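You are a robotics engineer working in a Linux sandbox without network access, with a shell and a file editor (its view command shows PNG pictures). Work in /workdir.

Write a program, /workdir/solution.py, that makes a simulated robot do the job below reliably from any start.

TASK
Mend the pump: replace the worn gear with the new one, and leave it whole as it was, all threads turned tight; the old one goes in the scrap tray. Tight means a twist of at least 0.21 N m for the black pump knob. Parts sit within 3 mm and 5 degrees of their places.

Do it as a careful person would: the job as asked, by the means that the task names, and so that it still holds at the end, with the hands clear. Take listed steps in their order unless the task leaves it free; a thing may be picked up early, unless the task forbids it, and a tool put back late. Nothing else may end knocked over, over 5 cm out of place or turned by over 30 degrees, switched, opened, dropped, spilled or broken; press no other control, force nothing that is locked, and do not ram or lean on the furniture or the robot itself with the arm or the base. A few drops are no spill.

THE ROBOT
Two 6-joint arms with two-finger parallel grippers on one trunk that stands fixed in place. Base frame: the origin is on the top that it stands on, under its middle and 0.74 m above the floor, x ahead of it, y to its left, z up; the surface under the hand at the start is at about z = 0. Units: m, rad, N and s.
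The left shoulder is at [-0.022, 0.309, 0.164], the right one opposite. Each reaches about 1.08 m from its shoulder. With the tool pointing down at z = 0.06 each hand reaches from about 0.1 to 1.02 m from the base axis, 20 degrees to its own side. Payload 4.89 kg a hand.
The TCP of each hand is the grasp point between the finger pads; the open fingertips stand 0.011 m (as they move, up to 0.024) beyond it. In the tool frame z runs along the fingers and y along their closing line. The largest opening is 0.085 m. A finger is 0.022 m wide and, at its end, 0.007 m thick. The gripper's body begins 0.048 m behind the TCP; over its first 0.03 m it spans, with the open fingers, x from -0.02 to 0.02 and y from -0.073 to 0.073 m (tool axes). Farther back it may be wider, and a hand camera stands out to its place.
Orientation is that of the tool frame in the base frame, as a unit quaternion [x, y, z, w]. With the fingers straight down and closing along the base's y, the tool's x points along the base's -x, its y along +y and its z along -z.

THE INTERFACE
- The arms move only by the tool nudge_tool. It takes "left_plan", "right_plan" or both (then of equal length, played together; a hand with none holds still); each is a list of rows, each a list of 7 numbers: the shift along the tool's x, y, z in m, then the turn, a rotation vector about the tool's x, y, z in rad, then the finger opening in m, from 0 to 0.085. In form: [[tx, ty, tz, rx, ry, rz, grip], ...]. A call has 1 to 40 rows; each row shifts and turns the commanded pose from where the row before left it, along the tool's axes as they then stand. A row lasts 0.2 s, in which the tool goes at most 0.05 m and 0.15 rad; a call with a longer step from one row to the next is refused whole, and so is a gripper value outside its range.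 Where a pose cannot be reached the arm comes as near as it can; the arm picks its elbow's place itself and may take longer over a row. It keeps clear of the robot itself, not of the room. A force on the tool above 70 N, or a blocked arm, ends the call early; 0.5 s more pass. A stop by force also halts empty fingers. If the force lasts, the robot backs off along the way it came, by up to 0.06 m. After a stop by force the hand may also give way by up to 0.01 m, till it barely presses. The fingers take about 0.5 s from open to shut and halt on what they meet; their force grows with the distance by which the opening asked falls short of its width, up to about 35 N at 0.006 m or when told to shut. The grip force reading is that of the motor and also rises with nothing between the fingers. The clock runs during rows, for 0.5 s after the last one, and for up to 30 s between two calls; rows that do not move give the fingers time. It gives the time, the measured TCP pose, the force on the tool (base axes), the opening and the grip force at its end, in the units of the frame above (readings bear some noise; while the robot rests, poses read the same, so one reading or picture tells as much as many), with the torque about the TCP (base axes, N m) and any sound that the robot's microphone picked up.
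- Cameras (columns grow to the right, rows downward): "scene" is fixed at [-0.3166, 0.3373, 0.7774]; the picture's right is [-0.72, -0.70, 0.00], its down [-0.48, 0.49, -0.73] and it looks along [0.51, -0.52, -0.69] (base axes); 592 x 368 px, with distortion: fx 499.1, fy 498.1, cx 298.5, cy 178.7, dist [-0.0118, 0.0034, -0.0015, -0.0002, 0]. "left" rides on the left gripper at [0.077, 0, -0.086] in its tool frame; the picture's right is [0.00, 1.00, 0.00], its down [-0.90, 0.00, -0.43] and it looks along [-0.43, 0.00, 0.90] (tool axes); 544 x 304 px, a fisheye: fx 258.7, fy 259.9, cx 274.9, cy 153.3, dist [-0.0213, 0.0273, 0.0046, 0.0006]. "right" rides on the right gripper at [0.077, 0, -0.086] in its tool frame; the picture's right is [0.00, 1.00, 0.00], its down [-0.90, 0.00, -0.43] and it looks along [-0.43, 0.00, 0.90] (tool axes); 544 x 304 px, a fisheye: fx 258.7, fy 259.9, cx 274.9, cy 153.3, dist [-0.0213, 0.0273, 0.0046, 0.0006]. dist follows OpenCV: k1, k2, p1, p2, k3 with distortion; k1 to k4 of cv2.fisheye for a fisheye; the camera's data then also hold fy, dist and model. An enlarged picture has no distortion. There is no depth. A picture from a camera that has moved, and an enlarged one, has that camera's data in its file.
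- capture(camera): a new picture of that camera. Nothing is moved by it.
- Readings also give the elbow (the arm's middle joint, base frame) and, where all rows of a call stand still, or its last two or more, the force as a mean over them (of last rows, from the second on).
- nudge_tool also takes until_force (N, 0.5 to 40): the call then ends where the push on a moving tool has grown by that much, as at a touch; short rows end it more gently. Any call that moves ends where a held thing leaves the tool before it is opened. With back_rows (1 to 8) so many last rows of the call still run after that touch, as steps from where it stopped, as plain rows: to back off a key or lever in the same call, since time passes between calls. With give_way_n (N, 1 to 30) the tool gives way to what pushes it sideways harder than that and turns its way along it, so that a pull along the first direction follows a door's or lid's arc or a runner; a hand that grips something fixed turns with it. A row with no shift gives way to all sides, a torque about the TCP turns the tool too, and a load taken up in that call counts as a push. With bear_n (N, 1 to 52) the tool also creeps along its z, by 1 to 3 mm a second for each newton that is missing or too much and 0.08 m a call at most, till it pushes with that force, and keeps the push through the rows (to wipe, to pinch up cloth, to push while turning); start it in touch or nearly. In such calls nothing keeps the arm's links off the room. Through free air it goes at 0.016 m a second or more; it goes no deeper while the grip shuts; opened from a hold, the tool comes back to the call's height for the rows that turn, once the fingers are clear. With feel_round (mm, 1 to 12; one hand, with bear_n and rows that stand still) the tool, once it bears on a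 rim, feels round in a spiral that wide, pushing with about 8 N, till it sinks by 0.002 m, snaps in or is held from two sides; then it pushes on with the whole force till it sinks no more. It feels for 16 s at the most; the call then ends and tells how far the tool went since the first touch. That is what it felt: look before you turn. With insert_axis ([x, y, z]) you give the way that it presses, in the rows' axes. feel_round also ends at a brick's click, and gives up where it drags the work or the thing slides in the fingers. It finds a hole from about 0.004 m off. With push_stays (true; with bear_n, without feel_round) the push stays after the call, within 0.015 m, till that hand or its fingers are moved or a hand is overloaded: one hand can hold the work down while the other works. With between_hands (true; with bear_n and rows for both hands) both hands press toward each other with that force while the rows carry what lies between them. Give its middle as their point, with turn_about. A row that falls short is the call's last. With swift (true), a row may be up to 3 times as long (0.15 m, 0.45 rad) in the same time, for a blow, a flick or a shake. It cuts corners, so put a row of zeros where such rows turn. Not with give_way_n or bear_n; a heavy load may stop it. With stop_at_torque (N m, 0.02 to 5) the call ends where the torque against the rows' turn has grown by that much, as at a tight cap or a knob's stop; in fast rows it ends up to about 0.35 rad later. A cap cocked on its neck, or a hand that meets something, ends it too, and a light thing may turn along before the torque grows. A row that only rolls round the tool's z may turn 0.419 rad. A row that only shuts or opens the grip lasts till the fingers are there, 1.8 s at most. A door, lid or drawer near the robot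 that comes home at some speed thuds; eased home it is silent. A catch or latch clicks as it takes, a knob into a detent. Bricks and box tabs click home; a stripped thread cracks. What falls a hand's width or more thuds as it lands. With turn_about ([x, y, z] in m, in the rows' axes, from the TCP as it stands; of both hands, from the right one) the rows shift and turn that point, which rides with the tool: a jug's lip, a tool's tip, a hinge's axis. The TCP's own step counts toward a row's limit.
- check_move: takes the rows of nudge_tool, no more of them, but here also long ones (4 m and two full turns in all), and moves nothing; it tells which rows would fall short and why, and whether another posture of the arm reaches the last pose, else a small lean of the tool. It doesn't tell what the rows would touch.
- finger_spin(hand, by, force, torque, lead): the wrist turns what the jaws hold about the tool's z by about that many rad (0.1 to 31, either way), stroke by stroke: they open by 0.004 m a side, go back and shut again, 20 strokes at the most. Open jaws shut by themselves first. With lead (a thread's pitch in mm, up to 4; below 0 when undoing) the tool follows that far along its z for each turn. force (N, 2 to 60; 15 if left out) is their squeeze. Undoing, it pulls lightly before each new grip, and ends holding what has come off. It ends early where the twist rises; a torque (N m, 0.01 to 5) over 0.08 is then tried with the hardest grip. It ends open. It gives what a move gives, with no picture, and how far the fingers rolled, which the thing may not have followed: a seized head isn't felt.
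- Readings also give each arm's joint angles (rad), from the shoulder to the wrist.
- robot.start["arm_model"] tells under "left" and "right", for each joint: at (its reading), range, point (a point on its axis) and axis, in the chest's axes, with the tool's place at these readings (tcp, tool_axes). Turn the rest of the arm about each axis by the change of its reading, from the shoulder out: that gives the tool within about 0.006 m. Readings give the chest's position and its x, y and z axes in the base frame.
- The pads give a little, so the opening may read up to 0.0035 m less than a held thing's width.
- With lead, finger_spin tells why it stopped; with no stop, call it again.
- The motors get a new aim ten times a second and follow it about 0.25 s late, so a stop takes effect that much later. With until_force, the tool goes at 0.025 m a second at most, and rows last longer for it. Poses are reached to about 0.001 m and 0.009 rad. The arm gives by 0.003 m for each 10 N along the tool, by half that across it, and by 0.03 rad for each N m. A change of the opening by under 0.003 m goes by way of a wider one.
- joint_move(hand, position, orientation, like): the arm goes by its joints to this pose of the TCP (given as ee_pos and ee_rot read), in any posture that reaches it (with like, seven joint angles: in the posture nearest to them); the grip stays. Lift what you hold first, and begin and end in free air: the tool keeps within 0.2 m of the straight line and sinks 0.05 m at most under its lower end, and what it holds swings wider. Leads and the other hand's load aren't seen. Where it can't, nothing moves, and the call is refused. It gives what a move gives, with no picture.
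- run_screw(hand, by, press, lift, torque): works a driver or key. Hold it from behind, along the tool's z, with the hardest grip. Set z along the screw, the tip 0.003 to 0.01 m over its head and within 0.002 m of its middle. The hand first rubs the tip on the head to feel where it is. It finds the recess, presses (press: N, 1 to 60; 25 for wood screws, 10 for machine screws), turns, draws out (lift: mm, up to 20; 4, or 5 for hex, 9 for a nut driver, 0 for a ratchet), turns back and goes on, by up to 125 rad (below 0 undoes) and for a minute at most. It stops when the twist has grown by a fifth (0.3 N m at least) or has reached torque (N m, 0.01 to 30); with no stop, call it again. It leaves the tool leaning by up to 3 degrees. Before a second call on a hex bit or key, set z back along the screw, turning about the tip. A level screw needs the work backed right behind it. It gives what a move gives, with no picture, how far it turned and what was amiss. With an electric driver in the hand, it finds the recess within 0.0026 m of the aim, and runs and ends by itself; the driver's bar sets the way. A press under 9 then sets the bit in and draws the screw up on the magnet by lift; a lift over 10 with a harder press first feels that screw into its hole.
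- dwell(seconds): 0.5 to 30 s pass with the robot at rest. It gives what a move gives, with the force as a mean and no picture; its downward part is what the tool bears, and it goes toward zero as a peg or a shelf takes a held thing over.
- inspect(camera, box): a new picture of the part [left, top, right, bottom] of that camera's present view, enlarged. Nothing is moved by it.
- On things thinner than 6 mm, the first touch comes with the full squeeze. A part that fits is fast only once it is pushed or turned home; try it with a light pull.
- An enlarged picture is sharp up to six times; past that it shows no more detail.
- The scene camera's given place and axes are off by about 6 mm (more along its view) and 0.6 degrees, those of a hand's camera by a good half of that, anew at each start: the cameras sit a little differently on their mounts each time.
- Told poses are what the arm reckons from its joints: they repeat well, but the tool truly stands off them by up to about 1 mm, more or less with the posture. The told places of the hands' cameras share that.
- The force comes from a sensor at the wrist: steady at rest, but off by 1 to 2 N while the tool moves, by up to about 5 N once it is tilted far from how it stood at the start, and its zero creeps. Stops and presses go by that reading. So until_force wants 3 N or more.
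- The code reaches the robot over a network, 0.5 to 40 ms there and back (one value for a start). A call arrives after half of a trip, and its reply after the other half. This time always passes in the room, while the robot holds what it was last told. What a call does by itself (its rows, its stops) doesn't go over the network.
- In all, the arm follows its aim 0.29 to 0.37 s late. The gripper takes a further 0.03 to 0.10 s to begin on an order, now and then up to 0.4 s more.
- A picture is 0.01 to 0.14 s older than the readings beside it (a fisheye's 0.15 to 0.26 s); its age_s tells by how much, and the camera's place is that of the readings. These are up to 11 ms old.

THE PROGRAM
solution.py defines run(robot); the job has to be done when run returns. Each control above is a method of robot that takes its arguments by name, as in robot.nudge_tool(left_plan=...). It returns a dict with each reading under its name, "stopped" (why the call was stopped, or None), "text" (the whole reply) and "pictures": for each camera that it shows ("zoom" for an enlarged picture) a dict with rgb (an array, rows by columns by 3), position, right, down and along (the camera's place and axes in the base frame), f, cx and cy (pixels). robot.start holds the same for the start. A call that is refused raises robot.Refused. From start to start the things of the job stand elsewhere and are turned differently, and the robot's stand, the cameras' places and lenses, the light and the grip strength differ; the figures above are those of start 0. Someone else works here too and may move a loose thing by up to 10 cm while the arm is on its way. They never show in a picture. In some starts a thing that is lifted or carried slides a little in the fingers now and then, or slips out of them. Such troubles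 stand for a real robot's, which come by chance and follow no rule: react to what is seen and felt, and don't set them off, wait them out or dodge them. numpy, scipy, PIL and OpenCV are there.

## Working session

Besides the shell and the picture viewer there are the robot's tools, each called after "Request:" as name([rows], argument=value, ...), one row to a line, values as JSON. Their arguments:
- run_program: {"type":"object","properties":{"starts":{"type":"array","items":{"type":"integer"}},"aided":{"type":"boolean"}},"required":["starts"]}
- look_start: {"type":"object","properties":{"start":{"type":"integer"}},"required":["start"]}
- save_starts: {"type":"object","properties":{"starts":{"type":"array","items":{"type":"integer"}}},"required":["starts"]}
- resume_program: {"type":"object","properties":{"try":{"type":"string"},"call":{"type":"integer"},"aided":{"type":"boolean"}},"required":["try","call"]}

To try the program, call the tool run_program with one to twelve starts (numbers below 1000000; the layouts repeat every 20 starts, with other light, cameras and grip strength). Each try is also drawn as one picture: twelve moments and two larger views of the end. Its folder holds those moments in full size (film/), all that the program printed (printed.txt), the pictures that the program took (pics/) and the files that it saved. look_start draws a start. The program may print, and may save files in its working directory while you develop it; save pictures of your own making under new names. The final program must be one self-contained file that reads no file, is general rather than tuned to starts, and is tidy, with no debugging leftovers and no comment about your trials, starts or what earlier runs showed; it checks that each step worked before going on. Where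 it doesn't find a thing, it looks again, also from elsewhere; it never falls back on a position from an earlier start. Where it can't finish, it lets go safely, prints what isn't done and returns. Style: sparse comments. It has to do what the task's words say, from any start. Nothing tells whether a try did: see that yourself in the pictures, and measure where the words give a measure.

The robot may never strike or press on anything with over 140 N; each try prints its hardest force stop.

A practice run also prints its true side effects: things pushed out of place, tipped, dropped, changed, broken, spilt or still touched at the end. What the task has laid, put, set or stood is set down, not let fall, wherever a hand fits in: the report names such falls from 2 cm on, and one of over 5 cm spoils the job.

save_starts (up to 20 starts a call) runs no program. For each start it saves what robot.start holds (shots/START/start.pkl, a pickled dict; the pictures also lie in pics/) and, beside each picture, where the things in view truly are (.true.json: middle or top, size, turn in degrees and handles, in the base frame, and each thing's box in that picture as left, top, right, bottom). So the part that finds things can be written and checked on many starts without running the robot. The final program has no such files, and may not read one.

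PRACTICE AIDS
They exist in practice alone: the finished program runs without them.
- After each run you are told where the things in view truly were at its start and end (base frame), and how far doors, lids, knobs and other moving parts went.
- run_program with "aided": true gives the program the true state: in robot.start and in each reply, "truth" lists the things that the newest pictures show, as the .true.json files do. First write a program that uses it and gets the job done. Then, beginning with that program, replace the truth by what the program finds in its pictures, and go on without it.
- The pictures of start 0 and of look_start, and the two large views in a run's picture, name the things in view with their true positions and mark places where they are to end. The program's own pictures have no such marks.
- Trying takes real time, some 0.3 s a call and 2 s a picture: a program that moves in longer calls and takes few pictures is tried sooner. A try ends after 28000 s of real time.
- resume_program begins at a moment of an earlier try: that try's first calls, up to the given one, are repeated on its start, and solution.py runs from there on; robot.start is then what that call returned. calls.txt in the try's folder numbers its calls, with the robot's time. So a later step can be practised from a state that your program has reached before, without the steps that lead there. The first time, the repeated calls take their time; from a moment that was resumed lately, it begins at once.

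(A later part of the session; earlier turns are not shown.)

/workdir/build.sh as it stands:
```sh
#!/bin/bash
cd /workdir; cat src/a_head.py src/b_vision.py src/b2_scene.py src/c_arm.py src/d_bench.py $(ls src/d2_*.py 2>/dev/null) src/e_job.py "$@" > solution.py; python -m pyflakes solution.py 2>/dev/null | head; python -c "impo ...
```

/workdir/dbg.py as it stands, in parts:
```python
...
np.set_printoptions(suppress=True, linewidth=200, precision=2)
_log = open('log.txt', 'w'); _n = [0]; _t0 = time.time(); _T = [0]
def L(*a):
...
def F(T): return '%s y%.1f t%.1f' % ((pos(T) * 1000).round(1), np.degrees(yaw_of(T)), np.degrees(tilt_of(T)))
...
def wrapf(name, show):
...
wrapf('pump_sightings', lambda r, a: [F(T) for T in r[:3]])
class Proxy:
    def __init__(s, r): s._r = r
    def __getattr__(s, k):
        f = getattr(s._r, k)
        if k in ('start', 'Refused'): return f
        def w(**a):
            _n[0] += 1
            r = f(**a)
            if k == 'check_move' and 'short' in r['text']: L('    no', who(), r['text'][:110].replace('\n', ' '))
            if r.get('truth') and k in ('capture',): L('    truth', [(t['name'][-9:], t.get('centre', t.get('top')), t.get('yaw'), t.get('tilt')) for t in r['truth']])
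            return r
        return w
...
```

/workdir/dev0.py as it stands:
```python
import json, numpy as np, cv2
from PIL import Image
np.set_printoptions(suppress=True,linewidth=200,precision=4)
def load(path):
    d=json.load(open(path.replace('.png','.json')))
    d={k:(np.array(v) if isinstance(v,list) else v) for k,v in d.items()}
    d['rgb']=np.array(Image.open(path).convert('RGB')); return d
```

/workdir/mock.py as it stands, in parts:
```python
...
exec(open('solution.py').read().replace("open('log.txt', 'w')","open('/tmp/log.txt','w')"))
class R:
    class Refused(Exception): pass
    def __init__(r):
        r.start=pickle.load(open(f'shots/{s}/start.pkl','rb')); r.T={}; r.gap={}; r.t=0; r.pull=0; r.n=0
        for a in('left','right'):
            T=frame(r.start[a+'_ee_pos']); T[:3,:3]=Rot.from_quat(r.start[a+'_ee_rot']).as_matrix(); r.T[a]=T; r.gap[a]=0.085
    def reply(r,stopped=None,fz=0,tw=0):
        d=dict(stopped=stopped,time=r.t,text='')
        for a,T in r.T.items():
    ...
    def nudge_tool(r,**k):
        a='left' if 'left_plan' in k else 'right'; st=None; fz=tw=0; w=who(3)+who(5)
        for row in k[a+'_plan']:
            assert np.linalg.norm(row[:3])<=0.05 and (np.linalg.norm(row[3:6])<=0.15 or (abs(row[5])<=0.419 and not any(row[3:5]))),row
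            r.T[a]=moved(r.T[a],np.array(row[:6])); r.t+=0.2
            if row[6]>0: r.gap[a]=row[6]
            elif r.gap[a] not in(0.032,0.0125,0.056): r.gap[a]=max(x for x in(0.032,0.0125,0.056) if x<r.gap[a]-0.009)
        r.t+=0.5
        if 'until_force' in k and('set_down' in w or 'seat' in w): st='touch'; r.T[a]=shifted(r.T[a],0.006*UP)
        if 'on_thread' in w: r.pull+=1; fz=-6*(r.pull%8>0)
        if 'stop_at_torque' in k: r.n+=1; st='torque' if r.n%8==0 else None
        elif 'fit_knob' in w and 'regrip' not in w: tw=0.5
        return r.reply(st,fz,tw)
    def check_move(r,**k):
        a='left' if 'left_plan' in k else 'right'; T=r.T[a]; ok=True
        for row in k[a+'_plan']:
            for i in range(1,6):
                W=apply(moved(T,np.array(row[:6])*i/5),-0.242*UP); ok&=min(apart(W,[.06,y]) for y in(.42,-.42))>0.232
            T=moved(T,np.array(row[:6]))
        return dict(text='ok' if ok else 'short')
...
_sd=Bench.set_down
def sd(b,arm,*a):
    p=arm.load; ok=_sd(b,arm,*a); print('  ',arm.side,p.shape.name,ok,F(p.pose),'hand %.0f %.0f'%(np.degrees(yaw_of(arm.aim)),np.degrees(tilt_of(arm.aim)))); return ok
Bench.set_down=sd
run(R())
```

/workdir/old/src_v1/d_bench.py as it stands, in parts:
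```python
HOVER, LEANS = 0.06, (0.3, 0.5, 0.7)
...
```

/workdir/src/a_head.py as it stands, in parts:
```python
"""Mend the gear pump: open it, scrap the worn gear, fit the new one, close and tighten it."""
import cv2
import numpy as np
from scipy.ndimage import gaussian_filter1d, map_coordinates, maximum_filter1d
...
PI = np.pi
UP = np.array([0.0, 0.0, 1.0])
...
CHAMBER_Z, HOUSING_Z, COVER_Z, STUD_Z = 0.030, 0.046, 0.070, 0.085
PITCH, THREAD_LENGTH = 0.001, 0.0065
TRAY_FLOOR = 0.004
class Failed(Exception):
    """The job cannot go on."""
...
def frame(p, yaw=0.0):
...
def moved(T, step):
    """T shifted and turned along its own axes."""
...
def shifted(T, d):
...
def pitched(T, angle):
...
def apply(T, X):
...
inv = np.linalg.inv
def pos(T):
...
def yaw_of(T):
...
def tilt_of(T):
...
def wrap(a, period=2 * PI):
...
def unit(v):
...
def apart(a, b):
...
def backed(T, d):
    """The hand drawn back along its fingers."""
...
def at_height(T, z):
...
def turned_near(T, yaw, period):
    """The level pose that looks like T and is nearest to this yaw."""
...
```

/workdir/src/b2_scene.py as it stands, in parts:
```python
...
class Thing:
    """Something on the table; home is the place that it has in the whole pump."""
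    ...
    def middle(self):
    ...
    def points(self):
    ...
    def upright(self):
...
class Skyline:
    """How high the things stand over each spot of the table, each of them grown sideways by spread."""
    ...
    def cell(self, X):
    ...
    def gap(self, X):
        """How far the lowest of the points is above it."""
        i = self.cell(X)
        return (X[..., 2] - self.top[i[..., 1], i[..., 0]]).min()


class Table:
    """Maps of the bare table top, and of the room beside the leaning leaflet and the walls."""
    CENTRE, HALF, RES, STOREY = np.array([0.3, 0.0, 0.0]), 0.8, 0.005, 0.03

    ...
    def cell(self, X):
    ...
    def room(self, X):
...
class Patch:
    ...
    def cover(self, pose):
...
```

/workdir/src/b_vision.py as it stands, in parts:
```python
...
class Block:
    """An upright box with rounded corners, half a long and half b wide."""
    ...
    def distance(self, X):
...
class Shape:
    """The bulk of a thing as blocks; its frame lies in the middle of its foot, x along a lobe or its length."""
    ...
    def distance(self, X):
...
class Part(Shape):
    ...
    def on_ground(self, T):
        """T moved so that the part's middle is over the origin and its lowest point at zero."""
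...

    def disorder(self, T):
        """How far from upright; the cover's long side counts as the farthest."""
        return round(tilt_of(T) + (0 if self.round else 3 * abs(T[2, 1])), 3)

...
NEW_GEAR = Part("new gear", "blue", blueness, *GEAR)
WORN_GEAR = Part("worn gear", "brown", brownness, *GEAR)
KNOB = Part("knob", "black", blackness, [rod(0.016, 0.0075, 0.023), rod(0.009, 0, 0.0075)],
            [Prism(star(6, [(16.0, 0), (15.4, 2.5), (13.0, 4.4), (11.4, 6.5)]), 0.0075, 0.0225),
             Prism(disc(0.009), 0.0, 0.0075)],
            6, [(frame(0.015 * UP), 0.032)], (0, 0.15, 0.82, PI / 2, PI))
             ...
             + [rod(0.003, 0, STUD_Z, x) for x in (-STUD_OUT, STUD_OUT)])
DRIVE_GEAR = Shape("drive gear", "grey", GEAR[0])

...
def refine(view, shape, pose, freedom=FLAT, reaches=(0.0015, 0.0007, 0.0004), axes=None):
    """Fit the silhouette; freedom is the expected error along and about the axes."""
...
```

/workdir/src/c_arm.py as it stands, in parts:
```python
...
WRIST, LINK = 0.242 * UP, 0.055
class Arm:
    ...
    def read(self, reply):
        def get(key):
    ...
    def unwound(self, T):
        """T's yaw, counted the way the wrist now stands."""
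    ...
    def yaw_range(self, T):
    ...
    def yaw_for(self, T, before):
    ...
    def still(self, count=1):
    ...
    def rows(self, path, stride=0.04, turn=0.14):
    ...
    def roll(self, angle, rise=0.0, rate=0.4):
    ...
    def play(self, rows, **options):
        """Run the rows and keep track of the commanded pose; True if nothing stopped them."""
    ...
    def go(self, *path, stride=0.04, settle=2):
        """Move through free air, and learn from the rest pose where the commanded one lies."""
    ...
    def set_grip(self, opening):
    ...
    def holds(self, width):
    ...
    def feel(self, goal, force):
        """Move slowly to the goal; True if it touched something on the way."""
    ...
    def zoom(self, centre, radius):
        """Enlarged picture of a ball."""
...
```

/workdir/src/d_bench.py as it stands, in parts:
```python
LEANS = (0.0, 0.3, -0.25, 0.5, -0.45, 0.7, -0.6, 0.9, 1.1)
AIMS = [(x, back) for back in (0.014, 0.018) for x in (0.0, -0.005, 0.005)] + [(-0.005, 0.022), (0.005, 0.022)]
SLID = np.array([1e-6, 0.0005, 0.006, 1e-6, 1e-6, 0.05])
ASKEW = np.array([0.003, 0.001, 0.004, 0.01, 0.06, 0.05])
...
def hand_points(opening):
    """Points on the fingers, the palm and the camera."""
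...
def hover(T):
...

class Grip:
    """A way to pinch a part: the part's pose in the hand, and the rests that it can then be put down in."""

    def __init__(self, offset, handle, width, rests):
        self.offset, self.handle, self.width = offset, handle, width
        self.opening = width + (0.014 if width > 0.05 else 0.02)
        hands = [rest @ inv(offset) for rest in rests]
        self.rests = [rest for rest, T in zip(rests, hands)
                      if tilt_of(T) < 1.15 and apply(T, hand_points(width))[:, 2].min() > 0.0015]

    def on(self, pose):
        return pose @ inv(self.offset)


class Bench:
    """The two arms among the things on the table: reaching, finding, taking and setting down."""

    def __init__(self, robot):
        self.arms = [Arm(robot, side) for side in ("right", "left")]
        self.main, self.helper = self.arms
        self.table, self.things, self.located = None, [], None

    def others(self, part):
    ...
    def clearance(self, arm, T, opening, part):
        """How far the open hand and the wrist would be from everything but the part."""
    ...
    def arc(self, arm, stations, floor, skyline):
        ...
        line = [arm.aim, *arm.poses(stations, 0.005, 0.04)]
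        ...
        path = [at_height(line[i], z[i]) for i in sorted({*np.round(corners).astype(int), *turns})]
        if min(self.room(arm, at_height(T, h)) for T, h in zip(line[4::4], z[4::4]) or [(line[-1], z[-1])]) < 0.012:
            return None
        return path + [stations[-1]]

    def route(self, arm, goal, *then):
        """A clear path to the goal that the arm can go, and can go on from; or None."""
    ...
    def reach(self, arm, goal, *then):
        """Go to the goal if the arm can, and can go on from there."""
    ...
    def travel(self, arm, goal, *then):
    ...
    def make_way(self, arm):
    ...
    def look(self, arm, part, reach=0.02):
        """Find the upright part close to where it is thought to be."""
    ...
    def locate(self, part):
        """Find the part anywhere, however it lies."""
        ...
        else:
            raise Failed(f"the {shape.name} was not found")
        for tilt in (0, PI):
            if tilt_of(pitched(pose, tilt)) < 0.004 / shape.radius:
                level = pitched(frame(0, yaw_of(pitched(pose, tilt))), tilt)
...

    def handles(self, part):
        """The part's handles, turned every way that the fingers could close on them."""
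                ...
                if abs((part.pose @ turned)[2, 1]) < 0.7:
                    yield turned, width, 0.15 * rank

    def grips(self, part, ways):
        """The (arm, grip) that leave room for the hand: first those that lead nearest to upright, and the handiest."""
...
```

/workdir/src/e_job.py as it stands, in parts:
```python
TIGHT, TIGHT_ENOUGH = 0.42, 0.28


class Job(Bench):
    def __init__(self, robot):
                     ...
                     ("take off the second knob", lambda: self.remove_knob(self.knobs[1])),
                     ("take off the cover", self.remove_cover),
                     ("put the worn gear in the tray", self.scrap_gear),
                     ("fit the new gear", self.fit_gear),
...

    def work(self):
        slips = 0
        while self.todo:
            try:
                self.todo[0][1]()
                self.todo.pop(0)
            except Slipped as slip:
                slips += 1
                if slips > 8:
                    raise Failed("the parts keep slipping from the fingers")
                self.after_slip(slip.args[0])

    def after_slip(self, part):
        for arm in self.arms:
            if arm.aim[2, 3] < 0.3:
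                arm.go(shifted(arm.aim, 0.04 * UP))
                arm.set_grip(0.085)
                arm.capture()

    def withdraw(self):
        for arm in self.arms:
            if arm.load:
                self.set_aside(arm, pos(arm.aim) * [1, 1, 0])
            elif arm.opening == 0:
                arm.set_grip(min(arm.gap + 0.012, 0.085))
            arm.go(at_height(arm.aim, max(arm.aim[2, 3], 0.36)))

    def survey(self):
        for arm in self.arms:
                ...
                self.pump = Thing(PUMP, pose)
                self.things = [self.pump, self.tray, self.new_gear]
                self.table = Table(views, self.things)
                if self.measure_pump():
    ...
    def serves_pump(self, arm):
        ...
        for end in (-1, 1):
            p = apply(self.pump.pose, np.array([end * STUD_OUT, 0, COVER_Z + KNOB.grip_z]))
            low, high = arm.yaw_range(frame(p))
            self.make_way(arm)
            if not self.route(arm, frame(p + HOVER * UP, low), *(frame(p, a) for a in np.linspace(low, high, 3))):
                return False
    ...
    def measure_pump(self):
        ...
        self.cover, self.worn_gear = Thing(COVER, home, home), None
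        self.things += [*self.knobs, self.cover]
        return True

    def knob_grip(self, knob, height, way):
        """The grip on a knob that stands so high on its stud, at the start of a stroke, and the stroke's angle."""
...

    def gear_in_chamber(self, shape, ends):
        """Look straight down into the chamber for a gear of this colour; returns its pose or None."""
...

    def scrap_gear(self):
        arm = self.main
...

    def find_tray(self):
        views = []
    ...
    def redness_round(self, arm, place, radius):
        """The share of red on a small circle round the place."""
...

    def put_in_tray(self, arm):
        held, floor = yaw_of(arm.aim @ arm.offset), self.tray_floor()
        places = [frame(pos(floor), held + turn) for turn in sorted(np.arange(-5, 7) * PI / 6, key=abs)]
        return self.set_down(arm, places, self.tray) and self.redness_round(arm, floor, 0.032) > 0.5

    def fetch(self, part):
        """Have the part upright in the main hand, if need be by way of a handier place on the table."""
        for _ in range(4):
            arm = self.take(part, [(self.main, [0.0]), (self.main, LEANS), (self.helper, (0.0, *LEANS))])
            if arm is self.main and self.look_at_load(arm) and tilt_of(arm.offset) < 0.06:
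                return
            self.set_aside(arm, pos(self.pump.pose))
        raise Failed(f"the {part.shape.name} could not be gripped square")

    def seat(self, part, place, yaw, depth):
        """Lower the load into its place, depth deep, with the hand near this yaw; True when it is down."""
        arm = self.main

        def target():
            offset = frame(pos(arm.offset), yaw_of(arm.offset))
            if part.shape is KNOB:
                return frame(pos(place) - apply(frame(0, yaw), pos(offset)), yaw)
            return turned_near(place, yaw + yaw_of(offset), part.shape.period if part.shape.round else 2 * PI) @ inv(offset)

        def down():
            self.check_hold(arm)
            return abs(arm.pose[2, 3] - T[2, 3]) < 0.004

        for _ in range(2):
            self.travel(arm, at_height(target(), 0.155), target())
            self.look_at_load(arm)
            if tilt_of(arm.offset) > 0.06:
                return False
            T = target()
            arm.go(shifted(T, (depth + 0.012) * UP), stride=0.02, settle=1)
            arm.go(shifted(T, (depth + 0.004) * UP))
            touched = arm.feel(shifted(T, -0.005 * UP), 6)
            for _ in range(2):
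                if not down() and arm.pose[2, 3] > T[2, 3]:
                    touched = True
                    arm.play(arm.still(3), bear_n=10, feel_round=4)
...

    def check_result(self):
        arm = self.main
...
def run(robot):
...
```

```bash
cd /workdir && python - <<'E'
a=open('src/a_head.py').read()
a=a.replace('import cv2\n','from functools import lru_cache\n\nimport cv2\n',1)
open('src/a_head.py','w').write(a)

b=open('src/b_vision.py').read()
b=b.replace('''    def disorder(self, T):''','''    def levelled(self, T):
        """T made level if it is nearly upright or upside down."""
        for tilt in (0, PI):
            if tilt_of(pitched(T, tilt)) < 0.004 / self.radius:
                level = pitched(frame(0, yaw_of(pitched(T, tilt))), tilt)
                return shifted(level, apply(T, self.middle) - apply(level, self.middle))
        return T

    def disorder(self, T):''')
open('src/b_vision.py','w').write(b)

c=open('src/b2_scene.py').read()
c=c.replace('''        return (X[..., 2] - self.top[i[..., 1], i[..., 0]]).min()
''','''        return (X[..., 2] - self.top[i[..., 1], i[..., 0]]).min()

    def margin(self, X):
        i = self.cell(X)
        return cv2.distanceTransform((self.top == 0).astype(np.uint8), cv2.DIST_L2, 5)[i[..., 1], i[..., 0]] * self.RES
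''')
open('src/b2_scene.py','w').write(c)

d=open('src/d_bench.py').read()
i=d.index('class Grip:'); j=d.index('class Bench:')
d=d[:i]+'''class Grip:
    """A way to pinch a part: the hand's pose, and its poses for putting the part down at the origin."""

    def __init__(self, pose, hand, handle, width, rests):
        self.hand, self.handle, self.width = hand, handle, width
        self.opening = width + (0.014 if width > 0.05 else 0.02)
        hands = [(rest, rest @ inv(pose) @ hand) for rest in rests]
        self.rests = [(rest, T) for rest, T in hands
                      if tilt_of(T) < 1.15 and apply(T, hand_points(width))[:, 2].min() > 0.0015]


'''+d[j:]
i=d.index('        for tilt in (0, PI):\n            if tilt_of(pitched(pose'); j=d.index('    def handles(')
d=d[:i]+'''        self.settle(part, pose)
        self.located = part
        if part.upright():
            part.pose = turned_near(part.pose, yaw, shape.period)
            d = None if part.home is None else pos(part.pose) - pos(part.home)
            if d is not None and np.hypot(d[0], d[1]) < 0.004 and -0.005 < d[2] < 0.011:
                part.pose = part.home

    def settle(self, part, pose):
        """Give the part this pose, put right by what it must be resting on."""
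        part.pose = part.shape.levelled(pose)
        gap = Skyline(self.others(part), 0).gap(part.points())
        if abs(gap) < 0.005:
            part.pose = shifted(part.pose, -gap * UP)

'''+d[j:]
i=d.index('    def grips(')
d=d[:i]+'''    def best_grip(self, part, pivot, handle, width, rests):
        """The (cost, grip) with the fingers along the pivot's z that leads nearest to upright, or None."""
        found = []
        for k, (out, back) in enumerate(AIMS):
            T = moved(pivot, [out, 0, back, 0, 0, 0])
            X = apply(T, hand_points(width))
            if X[:, 2].min() < 0.0015 or part.distance(apply(T, hand_points(width + 0.01))).min() < 0.002:
                continue
            grip = Grip(part.pose, T, handle, width, rests)
            if grip.rests and min(thing.distance(X).min() for thing in self.others(part)) > 0.0005:
                rest, hand = grip.rests[0]
                found.append((3 * part.shape.disorder(rest) + tilt_of(T) + 0.5 * tilt_of(hand) + 0.05 * k, grip))
                if rest is rests[0]:
                    break
        return min(found, key=lambda f: f[0], default=None)

    def grips(self, part, arms, leans):
        """The (arm, grip) that leave room for the hand, the best first."""
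        options = []
        for handle, width, rank in self.handles(part):
            pivot, rests = part.pose @ handle, part.shape.rests(handle)
            y = pivot[:3, 1].copy()
            x = unit(np.cross(y, UP))
            pivot[:3, :3] = np.c_[x, y, np.cross(x, y)]
            found = [self.best_grip(part, pitched(pivot, lean), handle, width, rests) for lean in leans]
            for cost, grip in filter(None, found):
                for arm in arms:
                    gap = self.clearance(arm, grip.hand, grip.opening, part)
                    turn = abs(wrap(yaw_of(grip.hand) - yaw_of(arm.aim if part.shape.round else part.pose)))
                    cramped = max(0, 0.25 - apart(apply(grip.hand, WRIST), arm.base))
                    if gap > 0.0005:
                        options.append((cost + 0.15 * rank + abs(y[2]) + 0.1 * turn + 20 * max(0, 0.012 - gap)
                                        + 15 * cramped + (arm is self.helper), arm, grip))
        return [option[1:] for option in sorted(options, key=lambda option: option[0])]

    def hover_over(self, part, way):
        ways = [way] if way else [([self.main], [0.0])] * bool(part.upright()) + [(self.arms, LEANS)]
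        for arms, leans in ways:
            for arm, grip in self.grips(part, arms, leans)[:120]:
                arm.opening = grip.opening
                if self.reach(arm, hover(grip.hand), grip.hand):
                    return arm, grip
        return None, None

    def pick(self, part, way=None):
        """Pick the part up, in the way (arms, leans) if one is given; returns the arm and whether the grip is exact."""
        force = 12
        for _ in range(7):
            if not part.upright() and self.located is not part:
                self.locate(part)
            before, (arm, grip) = part.pose, self.hover_over(part, way)
            exact = arm and (part.pose is part.home or part.upright() and self.look(arm, part))
            if exact:
                turn = 0.0 if part.shape.round else wrap(yaw_of(part.pose) - yaw_of(before))
                grip.hand = frame(pos(part.pose), turn) @ shifted(grip.hand, -pos(before))
                if apart(pos(before), pos(part.pose)) > 0.01 or abs(turn) > 0.15:
                    continue
            trusted, self.located = exact or self.located is part, None
            if not (arm and trusted and self.grasp(arm, part, grip)):
                self.locate(part)
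            elif self.lift(arm, force):
                return arm, exact
            else:
                self.release(arm)
                force = min(force + 12, 36)
        raise Failed(f"the {part.shape.name} could not be picked up")

    def grasp(self, arm, part, grip):
        """Come down on the part from the hover and shut the fingers."""
        above = shifted(grip.hand, 0.04 * UP)
        arm.go(above, settle=1)
        if not arm.feel(grip.hand, 7) and arm.go(grip.hand):
            arm.set_grip(0)
            if arm.holds(grip.width):
                arm.load, arm.grip, arm.offset = part, grip, inv(arm.pose) @ part.pose
                arm.offset[1, 3] -= (arm.offset @ grip.handle)[1, 3]
                return True
            arm.set_grip(grip.opening)
        arm.go(above, stride=0.02)
        return False

    def lift(self, arm, force):
        """Lift the load by feel until it is clear; False if it sticks."""
        start, X = arm.aim, apply(arm.pose @ arm.offset, arm.load.shape.points)
        rise = max(0.012 - Skyline(self.others(arm.load), 0.006).gap(X), 0.008)
        if arm.feel(shifted(start, rise * UP), force):
            arm.go(start, stride=0.01)
            return False
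        return True

    def look_at_load(self, arm):
        """Measure how the upright load sits in the fingers, which it may have slid in."""
        shape, pose = arm.load.shape, arm.pose @ arm.offset
        view = arm.zoom(apply(pose, (shape.top - 0.004) * UP), shape.radius + 0.012)
        for freedom, enough in ((SLID, 0.75), (ASKEW, 0.55)):
            fits = [refine(view, shape, shifted(pose, -sag * UP), freedom, (0.004, 0.002, 0.0007, 0.0004),
                           backed(arm.pose, -0.012)) for sag in (0.0, 0.005, 0.01)]
            support, found = max(fits, key=lambda fit: fit[0] + 0.1 * (fit is fits[0]))
            if support > enough:
                arm.offset = inv(arm.pose) @ found
                return True
        return False

    def release(self, arm, rise=0.05):
        arm.load = None
        arm.set_grip(arm.grip.width + 0.014)
        arm.go(shifted(arm.aim, rise * UP), stride=0.025)

    def set_down(self, arm, hands, guard=0.014):
        """Put the load down with the hand at the first of these poses that it can reach and that meets the ground."""
        part, taken, refusals = arm.load, [], 0
        for T in hands:
            place = T @ arm.offset
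            if refusals > 60 or any(apart(pos(place), p) < 0.05 for p in taken):
                continue
            if self.clearance(arm, T, arm.grip.width + 0.014, part) < 0.008:
                continue
            if not self.reach(arm, shifted(T, guard * UP), T):
                refusals += 1
                continue
            if arm.feel(shifted(T, -0.008 * UP), 4.5) and arm.pose[2, 3] < T[2, 3] + 0.012:
                self.settle(part, place)
                self.release(arm)
                return True
            taken.append(pos(place))
            arm.go(shifted(T, (guard + 0.01) * UP))
        return False

    def free_places(self, arm, hand, near):
        """Where the hand, turned any way, puts its load on the bare table within easy reach; the best first."""
        part, skyline = arm.load, Skyline(self.others(arm.load), 0)
        P = np.array([[x, y, 0] for x in np.arange(0.12, 0.6, 0.012) for y in np.arange(-0.6, 0.6, 0.012)])
        spans = np.array([np.linalg.norm((P - one.base)[:, :2], axis=1) for one in (self.main, self.helper, arm)])
        P = P[(spans.min(0) > 0.29) & (spans[[0, 2]].max(0) < 0.72) & (np.linalg.norm(P, axis=1) > 0.2)]
        wanted, options = 0.03 if tilt_of(hand @ arm.offset) < 0.1 else 0.06, []
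        for turn in np.arange(-3, 5) * PI / 4:
            T = frame(0, yaw_of(arm.aim) - yaw_of(hand) + turn) @ hand
            X = P[:, None] + apply(T @ arm.offset, part.shape.points[::3]) * [1, 1, 0]
            margin = np.min([self.table.margin(X), self.table.room(X + 0.1 * UP) - 0.05, skyline.margin(X)], (0, 2))
            cost = np.linalg.norm(P - near * [1, 1, 0], axis=1) + 0.03 * abs(turn) + 5 * np.maximum(wanted - margin, 0)
            options += [(c, p, T) for c, p, m in zip(cost, P, margin) if m > 0.015]
        tried = []
        for _, p, T in sorted(options, key=lambda option: option[0]):
            if len(tried) < 250 and all(T is not other or apart(p, q) > 0.035 for q, other in tried):
                tried.append((p, T))
                yield shifted(T, p)

    def set_aside(self, arm, near=None):
        """Put the load on the table, as near to upright as the grip allows."""
        part = arm.load
        near = pos(arm.pose @ arm.offset) if near is None else near
        if not any(self.set_down(arm, self.free_places(arm, hand, near)) for _, hand in arm.grip.rests):
            raise Failed(f"there is no free place for the {part.shape.name}")
'''
d=d.replace("yield turned, width, 0.15 * rank","yield turned, width, rank")
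open('src/d_bench.py','w').write(d)

e=open('src/e_job.py').read()
e=e.replace("TIGHT, TIGHT_ENOUGH = 0.42, 0.28\n","KNOB_GRIP_Z = 0.029\nTWIST_AT_SEAT, TWISTS_WHEN_TIGHT = 0.15, (0.5, 0.35)\n")
e=e.replace("KNOB.grip_z","KNOB_GRIP_Z")
i=e.index('    def work(self)'); j=e.index('    def survey(')
e=e[:i]+'''    def work(self):
        slips = 0
        while self.todo:
            try:
                self.todo[0][1]()
                self.todo.pop(0)
            except Slipped as slip:
                slips += 1
                if slips > 12:
                    raise Failed("the parts keep slipping from the fingers")
                self.after_slip(slip.args[0])

    def after_slip(self, part):
        for arm in self.arms:
            if arm.opening == 0:
                arm.go(shifted(arm.aim, 0.05 * UP), stride=0.025)
        self.locate(part)

    def withdraw(self):
        for arm in self.arms:
            if arm.load:
                self.set_aside(arm)
            elif arm.opening == 0:
                arm.set_grip(min(arm.gap + 0.012, 0.085))
            arm.go(at_height(arm.aim, max(arm.aim[2, 3], 0.3)))

'''+e[j:]
e=e.replace('''                self.things = [self.pump, self.tray, self.new_gear]
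''','''                self.things = [self.pump, self.tray, self.new_gear, Thing(CLOSED_PUMP, pose)]
''')
e=e.replace('''        self.things += [*self.knobs, self.cover]
''','''        self.things[3:] = [*self.knobs, self.cover]
        self.heights = {knob: 0.0 for knob in self.knobs}
''')
i=e.index('    def knob_grip('); j=e.index('    def gear_in_chamber(')
e=e[:i]+'''    def knob_grip(self, knob, way):
        """The hand on a knob on its stud at the start of a stroke, and the stroke's angle."""
        p = pos(knob.home) + (self.heights[knob] + KNOB_GRIP_Z) * UP
        low, high = self.main.yaw_range(frame(p))
        return frame(p, low if way > 0 else high), way * (high - low)

    def come_to_knob(self, knob, way):
        arm, hand = self.main, self.knob_grip(knob, way)[0]
        arm.opening = KNOB.width + 0.012
        self.travel(arm, backed(hand, 0.045))
        if arm.feel(hand, 7):
            raise Failed("something is in the way at a knob")

    def regrip_knob(self, knob, way):
        """Turn the open fingers back and shut them on the knob again; returns the stroke's angle."""
        arm = self.main
        hand, angle = self.knob_grip(knob, way)
        arm.opening = KNOB.width + 0.012
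        arm.play(arm.still() + arm.roll(arm.yaw_for(hand, 0) - arm.unwound(arm.aim), hand[2, 3] - arm.aim[2, 3]))
        arm.go(hand, settle=1)
        arm.set_grip(0)
        if not arm.holds(KNOB.width):
            raise Failed("a knob is not on its stud")
        handle = KNOB.handles[0][0]
        arm.grip = Grip(np.eye(4), frame(KNOB_GRIP_Z * UP), handle, KNOB.width, KNOB.rests(handle))
        return angle

    def on_thread(self):
        """A light pull tells whether the thread holds the knob."""
        arm, z = self.main, self.main.pose[2, 3]
        arm.play(arm.rows([at_height(arm.aim, z + 0.0035)]) + arm.still(3))
        return arm.pose[2, 3] < z + 0.0017

    def unscrew(self, knob):
        """Undo the knob and lift it off its stud."""
        arm = self.main
        self.come_to_knob(knob, 1)
        for _ in range(20):
            angle = self.regrip_knob(knob, 1)
            rise = min(angle / (2 * PI) * PITCH, THREAD_LENGTH + 0.0005 - self.heights[knob])
            arm.play(arm.roll(angle, rise))
            self.heights[knob] += rise
            if self.heights[knob] < THREAD_LENGTH - PITCH or self.on_thread():
                continue
            arm.load, arm.offset = knob, frame(-KNOB_GRIP_Z * UP)
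            if self.lift(arm, 8):
                return
            arm.load = None
        raise Failed("a knob does not come off")

    def clear_off(self, part):
        """See that the loose part ends on the table, clear of the pump."""
        for _ in range(4):
            if self.pump.distance(part.points()).min() > 0.008 and part.points()[:, 2].min() < 0.01:
                return
            self.set_aside(self.pick(part)[0])
        raise Failed(f"the {part.shape.name} could not be laid aside")

    def remove_knob(self, knob):
        if knob.pose is knob.home:
            self.unscrew(knob)
            self.set_aside(self.main)
        self.clear_off(knob)

'''+e[j:]
e=e.replace('("take off the cover", self.remove_cover)','("take off the cover", lambda: self.clear_off(self.cover))')
i=e.index('    def scrap_gear('); j=e.index('    def find_tray(')
e=e[:i]+'''    def find_worn_gear(self):
        pose = self.gear_in_chamber(WORN_GEAR, (-1, 1))
        if pose is None:
            raise Failed("the worn gear was not seen in the pump")
        self.worn_gear, self.new_gear.home = Thing(WORN_GEAR, pose, pose), pose
        opposite = pos(pose) + 2 * (pos(self.pump.pose) - pos(pose)) * [1, 1, 0]
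        self.things += [self.worn_gear, Thing(DRIVE_GEAR, frame(opposite))]

    def scrap_gear(self):
        gear, way = self.worn_gear, None
        for _ in range(5):
            if (np.abs(apply(inv(self.tray.pose), gear.middle())) < [0.05, 0.035, 0.025]).all() and not way:
                return
            arm = self.pick(gear, way)[0]
            if self.put_in_tray(arm):
                return
            if arm.load:
                self.set_aside(arm, (pos(self.tray.pose) + pos(self.pump.pose)) / 2)
            self.find_tray()
            way = self.way_to_tray()
        raise Failed("the worn gear could not be put in the tray")

    def tray_floor(self):
        return shifted(self.tray.pose, TRAY_FLOOR * UP)

    def way_to_tray(self):
        """The arm and the lean of its hand with which a gear can be stood in the tray."""
        gear = Thing(WORN_GEAR, self.tray_floor())
        for lean in (lean for lean in LEANS if lean >= 0):
            for arm in sorted(self.arms, key=lambda arm: apart(arm.base, pos(self.tray.pose))):
                self.make_way(arm)
                if any(self.route(arm, shifted(grip.hand, 0.04 * UP), grip.hand)
                       for _, grip in self.grips(gear, [arm], [lean])[:6]):
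                    return [arm], [lean]
        raise Failed("the tray is out of reach")

'''+e[j:]
e=e.replace('''("put the worn gear in the tray", self.scrap_gear),''','''("find the worn gear", self.find_worn_gear),
                     ("put the worn gear in the tray", self.scrap_gear),''')
i=e.index('    def put_in_tray('); j=e.index('    def check_result(')
e=e[:i]+'''    def put_in_tray(self, arm):
        floor = self.tray_floor()
        hands = [frame(pos(floor), yaw_of(arm.aim) - yaw_of(hand) + turn) @ hand
                 for _, hand in arm.grip.rests[:1] for turn in sorted(np.arange(-5, 7) * PI / 6, key=abs)]
        return self.set_down(arm, hands, 0.036) and self.redness_round(arm, floor, 0.032) > 0.5

    def fetch(self, part):
        """Have the part upright in the main hand, if need be by way of handier places and attitudes."""
        for _ in range(9):
            arm, exact = self.pick(part)
            if arm is self.main and exact and tilt_of(arm.offset) < 0.03 and apart(pos(arm.offset), (0, 0)) < 0.008:
                return
            self.set_aside(arm)
        raise Failed(f"the {part.shape.name} could not be gripped square")

    def over_seat(self, part, place, yaw):
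        """The hand, near this yaw, that has its load in the place."""
        offset = frame(pos(self.main.offset), yaw_of(self.main.offset))
        if part.shape is KNOB:
            return frame(pos(place) - apply(frame(0, yaw), pos(offset)), yaw)
        return turned_near(place, yaw + yaw_of(offset), part.shape.period) @ inv(offset)

    def seat(self, part, place, yaws, depth):
        """Lower the load into its place, depth deep, with the hand near one of these yaws; True when it is down."""
        arm = self.main
        for _ in range(2):
            for yaw in yaws:
                T = self.over_seat(part, place, yaw)
                if self.reach(arm, shifted(T, (depth + 0.014) * UP), T):
                    break
            else:
                return False
            if not self.look_at_load(arm) or tilt_of(arm.offset) > 0.06:
                return False
            T = self.over_seat(part, place, yaw)
            arm.go(shifted(T, (depth + 0.004) * UP), stride=0.02)
            touched = arm.feel(shifted(T, -0.005 * UP), 6)
            if arm.pose[2, 3] > T[2, 3] + 0.004:
                if part.shape is NEW_GEAR:
                    arm.play(arm.roll(0.3, rate=0.04) + arm.roll(-0.6, rate=0.04) + arm.roll(0.3, rate=0.04), bear_n=6)
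                arm.play(arm.still(3), bear_n=10, feel_round=4)
            if touched and abs(arm.pose[2, 3] - T[2, 3]) < 0.004:
                return True
            arm.feel(at_height(arm.aim, T[2, 3] + depth + 0.014), 30)
        return False

    def fit(self, part, place, yaws, depth):
        for _ in range(4):
            self.fetch(part)
            if self.seat(part, place, yaws(), depth):
                part.pose = part.home
                return
            self.set_aside(self.main)
        raise Failed(f"the {part.shape.name} does not go into its place")

    def fit_gear(self):
        gear, yaw = self.new_gear, yaw_of(self.pump.pose)
        self.fit(gear, gear.home, lambda: [yaw], HOUSING_Z - CHAMBER_Z)
        self.release(self.main)
        end = np.sign(apply(inv(self.pump.pose), pos(gear.home))[0])
        if self.gear_in_chamber(NEW_GEAR, [end]) is None:
            raise Failed("the new gear is not seen in its chamber")

    def fit_cover(self):
        def yaws():
            return yaw_of(self.cover.home) - yaw_of(self.main.offset) + np.array([0, PI])

        self.fit(self.cover, self.cover.home, yaws, STUD_Z - HOUSING_Z)
        self.release(self.main)

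    def screw_down(self, knob):
        """Turn the knob until it bears on the cover; False if it does not run down its thread."""
        arm, turns = self.main, 0.0
        for _ in range(11):
            angle = self.regrip_knob(knob, -1)
            fall = min(-angle / (2 * PI) * PITCH, self.heights[knob])
            push = arm.rows([backed(arm.aim, -0.001)]) if turns < 2 or not fall else []
            before = arm.unwound(arm.pose)
            free = arm.play(push + arm.roll(angle, -fall, 0.4 if turns < 5 else 0.2), stop_at_torque=TWIST_AT_SEAT)
            turns += (before - arm.unwound(arm.pose)) / (2 * PI)
            self.heights[knob] = max(THREAD_LENGTH - turns * PITCH, 0)
            if not free:
                return turns * PITCH > 0.7 * THREAD_LENGTH
        self.heights[knob] = THREAD_LENGTH
        return False

    def tighten(self, knob):
        arm = self.main
        for twist in TWISTS_WHEN_TIGHT:
            self.regrip_knob(knob, -1)
            if not arm.play(arm.roll(-1.0, rate=0.05), stop_at_torque=twist):
                return True
        return False

    def fit_knob(self, knob):
        arm, loose = self.main, shifted(knob.home, THREAD_LENGTH * UP)
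        for _ in range(3):
            self.heights[knob] = THREAD_LENGTH
            if knob.pose is knob.home:
                self.come_to_knob(knob, -1)
            else:
                yaw = yaw_of(self.knob_grip(knob, -1)[0]) - 0.1
                self.fit(knob, loose, lambda: [yaw], STUD_Z - loose[2, 3])
                arm.load = None
            tight = self.screw_down(knob) and self.tighten(knob)
            self.release(arm)
            if tight:
                return
            self.remove_knob(knob)
        raise Failed("a knob could not be turned tight")

'''+e[j:]
open('src/e_job.py','w').write(e)
b=open('src/b_vision.py').read()
b=b.replace('''DRIVE_GEAR = Shape(''','''CLOSED_PUMP = Shape("closed pump", "white", [Block(0.067, 0.029, 0.002, 0, 0.093)])
DRIVE_GEAR = Shape(''')
open('src/b_vision.py','w').write(b)
E
./build.sh
```

```text
1573 solution.py
```

```bash
cd /workdir && python - <<'E'
e=open('src/e_job.py').read()
e=e.replace(".all() and not way:",".all():")
e=e.replace("frame(p + HOVER * UP, low)","frame(p + 0.05 * UP, low)")
e=e.replace('''            if arm is self.main and exact and tilt_of(arm.offset) < 0.03 and apart(pos(arm.offset), (0, 0)) < 0.008:
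                return''','''            square = tilt_of(arm.offset) < 0.03 and apart(pos(arm.offset), (0, 0)) < 0.008
            if arm is self.main and exact and square and arm.grip.width == part.shape.width:
                return''')
open('src/e_job.py','w').write(e)
d=open('src/d_bench.py').read()
d=d.replace('''        if min(self.room(arm, at_height(T, h)) for T, h in zip(line[4::4], z[4::4]) or [(line[-1], z[-1])]) < 0.012:
''','''        if any(self.room(arm, at_height(T, h)) < 0.012 for T, h in zip(line[4::4], z[4::4])):
''')
d=d.replace('''        wanted, options = 0.03 if''','''        hand = shifted(hand, -apply(hand @ arm.offset, part.shape.points)[:, 2].min() * UP)
        wanted, options = 0.03 if''')
open('src/d_bench.py','w').write(d)
g=open('dbg.py').read()
g=g.replace("class Proxy:","""wrapf('fit_freely', lambda r, a: '#%d %s n%d spot %s -> %.2f %s axis %s mid %s' % (_n[0], a[1].name, len(a[0]), a[2] * 1000, r[0], F(r[1]), r[1][:3, 2], apply(r[1], a[1].middle) * 1000))
wrapf('spots', lambda r, a: '#%d %s %s' % (_n[0], a[1].name, [((p * 1000).round(), round(float(s), 2)) for p, s in sorted(r, key=lambda f: -f[1])[:6]]))
class Proxy:""")
g=g.replace("if k == 'check_move' and","if k in ('capture', 'inspect'): _shots.append(_n[0]); _truth[0] = r.get('truth')\n            if k == 'check_move' and")
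g=g.replace("_log = open","_shots = []; _truth = [None]\n_log = open")
open('dbg.py','w').write(g)
m=open('mock.py').read()
m=m.replace("elif r.gap[a] not in(0.032,0.0125,0.056): r.gap[a]=max(x for x in(0.032,0.0125,0.056) if x<r.gap[a]-0.009)","elif r.gap[a] not in W: r.gap[a]=min(W,key=lambda x:min(abs(x+d-r.gap[a]) for d in (0.012 if x==0.032 else 1,0.014 if x>0.05 else 0.02)) if abs(r.gap[a]-0.044)>1e-6 else abs(x-(0.032 if 'regrip' in w else 0.024)))")
m=m.replace("class R:","W=(0.032,0.0125,0.056,0.039,0.024)\nclass R:")
m=m.replace("if 'on_thread' in w: r.pull+=1; fz=-6*(r.pull%8>0)","")
m=m.replace("r.n+=1; st='torque' if r.n%8==0 else None","r.n+=1; st='torque' if r.n%8 in(7,0) else None")
m=m.replace("r.T[a]=shifted(r.T[a],0.006*UP)","r.T[a]=shifted(r.T[a],(0.008 if 'set_down' in w else 0.005)*UP)*1 if np.array(k[a+'_plan'])[0,2]>0 else r.T[a]")
m=m.replace("W=apply(moved","Wr=apply(moved").replace("apart(W,[","apart(Wr,[")
m=m.replace("def sd(b,arm,*a):\n    p=arm.load; ok=_sd(b,arm,*a); print('  ',arm.side,p.shape.name,ok,F(p.pose),'hand %.0f %.0f'%(np.degrees(yaw_of(arm.aim)),np.degrees(tilt_of(arm.aim)))); return ok",
"def sd(b,arm,*a):\n    p=arm.load; h=arm.grip.hand; ok=_sd(b,arm,*a); print('  ',arm.side,p.shape.name,ok,'w%.0f'%(arm.grip.width*1000),F(p.pose),'pick',F(h),'place %.0f %.0f'%(np.degrees(yaw_of(arm.aim)),np.degrees(tilt_of(arm.aim))),'t%.0f n%d cpu%.0f'%(_T[0],_n[0],time.time()-_t0)); return ok")
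m=m.replace("run(R())","""def loc(b,p):
    if tilt_of(p.pose)<0.6: b.settle(p,frame(p.middle()*[1,1,0],yaw_of(p.pose)))
    b.located=p
Bench.locate=loc
if len(sys.argv)>2:
    def work(j):
        j.survey(); rng=np.random.default_rng(int(sys.argv[2]))
        for part,tilts in ((j.knobs[0],[(0,PI),(0,PI/2),(0,.82)]),(j.new_gear,[(0,2.13),(0,PI/2)]),(j.cover,[(0,PI),(PI/2,0)])):
            for roll,tilt in tilts:
                while 1:
                    p=pos(j.pump.pose)+np.r_[rng.uniform(-.16,.16,2),0]
                    part.pose=shifted(part.shape.on_ground(moved(frame(0,rng.uniform(0,7)),[0,0,0,roll,tilt,0])),p); X=part.points()
                    if min(t.distance(X).min() for t in j.others(part))>0.003 and j.table.margin(X).min()>-0.02 and j.table.room(X).min()>0: break
                print(part.shape.name,F(part.pose))
                try: j.fetch(part); j.set_aside(j.main)
                except Failed as f: print('FAILED',f); [setattr(a,'load',None) for a in j.arms]
        j.todo=[]
    Job.work=work
run(R())""")
open('mock.py','w').write(m)
E
./build.sh dbg.py; time python mock.py 0
```

```text
1634 solution.py
   right knob True w32 [228.  12.   0.] y-72.8 t0.0 pick [ 0.  0. 29.] y0.0 t0.0 place -73 0 t106 n61 cpu3
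   right knob True w32 [324. 180.   0.] y-147.8 t0.0 pick [ 0.  0. 29.] y0.0 t0.0 place -148 0 t172 n95 cpu4
   right cover True w56 [ 312. -564.    0.] y91.2 t0.0 pick [ 231. -121.   71.] y91.2 t0.0 place 91 0 t198 n108 cpu4
   right worn gear True w12 [227.9 147.9   4. ] y108.0 t0.0 pick [ 231.3 -137.4   72. ] y91.2 t0.0 place 91 0 t223 n124 cpu4
   right new gear True w12 [ 384. -588.    0.] y-153.0 t0.0 pick [ 200.7 -341.1   43.8] y61.2 t28.6 place -164 29 t246 n138 cpu5
   right new gear True w12 [ 384. -588.    0.] y-144.0 t0.0 pick [ 384.6 -587.8   42.9] y-163.8 t17.2 place -164 17 t259 n151 cpu6
   right new gear True w12 [ 384. -588.    0.] y-144.0 t0.0 pick [ 384.6 -587.8   42.9] y-163.8 t17.2 place -164 17 t272 n164 cpu8
   right new gear True w12 [ 384. -588.    0.] y-144.0 t0.0 pick [ 384.6 -587.8   42.9] y-163.8 t17.2 place -164 17 t284 n177 cpu9
   right new gear True w12 [ 384. -588.    0.] y-144.0 t0.0 pick [ 384.6 -587.8   42.9] y-163.8 t17.2 place -164 17 t297 n190 cpu10
   right new gear True w12 [ 384. -588.    0.] y-144.0 t0.0 pick [ 384.6 -587.8   42.9] y-163.8 t17.2 place -164 17 t310 n203 cpu11
   right new gear True w12 [ 384. -588.    0.] y-144.0 t0.0 pick [ 384.6 -587.8   42.9] y-163.8 t17.2 place -164 17 t322 n216 cpu12
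   right new gear True w12 [ 384. -588.    0.] y-144.0 t0.0 pick [ 384.6 -587.8   42.9] y-163.8 t17.2 place -164 17 t335 n229 cpu13
   right new gear True w12 [ 384. -588.    0.] y-144.0 t0.0 pick [ 384.6 -587.8   42.9] y-163.8 t17.2 place -164 17 t348 n242 cpu14
Stopped: the new gear could not be gripped square
Not done: fit the new gear; fit the cover; fit and tighten the first knob; fit and tighten the second knob; check the result
calls 244 robot s 351 real s 14
real	0m14.878s
user	0m14.077s
sys	0m0.453s
```

```bash
cd /workdir && grep -h "release<set_down" runs/010_start0/log.txt | grep set_grip | cut -c1-100; cat > /tmp/dbg1.py <<'E'
import re,sys
src=open('/workdir/mock.py').read().replace("run(R())","""
def work(j):
    j.survey(); t=j.table; sk=Skyline(j.things,0)
    g=np.arange(321)*.005-.8; X=t.CENTRE+np.stack(np.broadcast_arrays(g,g[:,None],0),-1)
    im=np.dstack([np.clip(t.margin(X)*4000+60,0,255),np.clip((t.room(X+.1*UP)-.05)*4000+60,0,255),np.clip(sk.margin(X)*4000,0,255)]).astype(np.uint8)
    Image.fromarray(np.hstack([im[...,k] for k in range(3)])).resize((1926,642)).save('/tmp/a.png'); j.todo=[]
Job.work=work
run(R())""")
exec(src)
E
PYTHONPATH=.:$PYTHONPATH python /tmp/dbg1.py 0
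```

```text
#71 t149 r set_grip<release<set_down | [224.   15.3  29.5] y-72.0 t0.3 u-1.26 gap46.4 f[0.2 0.5 0.2]
#123 t261 r set_grip<release<set_down | [345.  210.2  30.5] y-102.6 t0.3 u-1.79 gap45.6 f[0.7 0.5 0.
#138 t290 r set_grip<release<set_down | [ 346.  -509.2   24.8] y90.2 t1.1 u1.57 gap70.8 f[ 0.4  0.4 
#156 t316 r set_grip<release<set_down | [228.  149.1  45.9] y90.0 t0.3 u1.57 gap26.4 f[0.3 0.4 0.5] 
#172 t339 r set_grip<release<set_down | [268.8  50.1  43.3] y116.9 t18.4 u2.04 gap26.4 f[0.1 0.6 0.9
The pump is mended.
calls 27 robot s 30 real s 3
```

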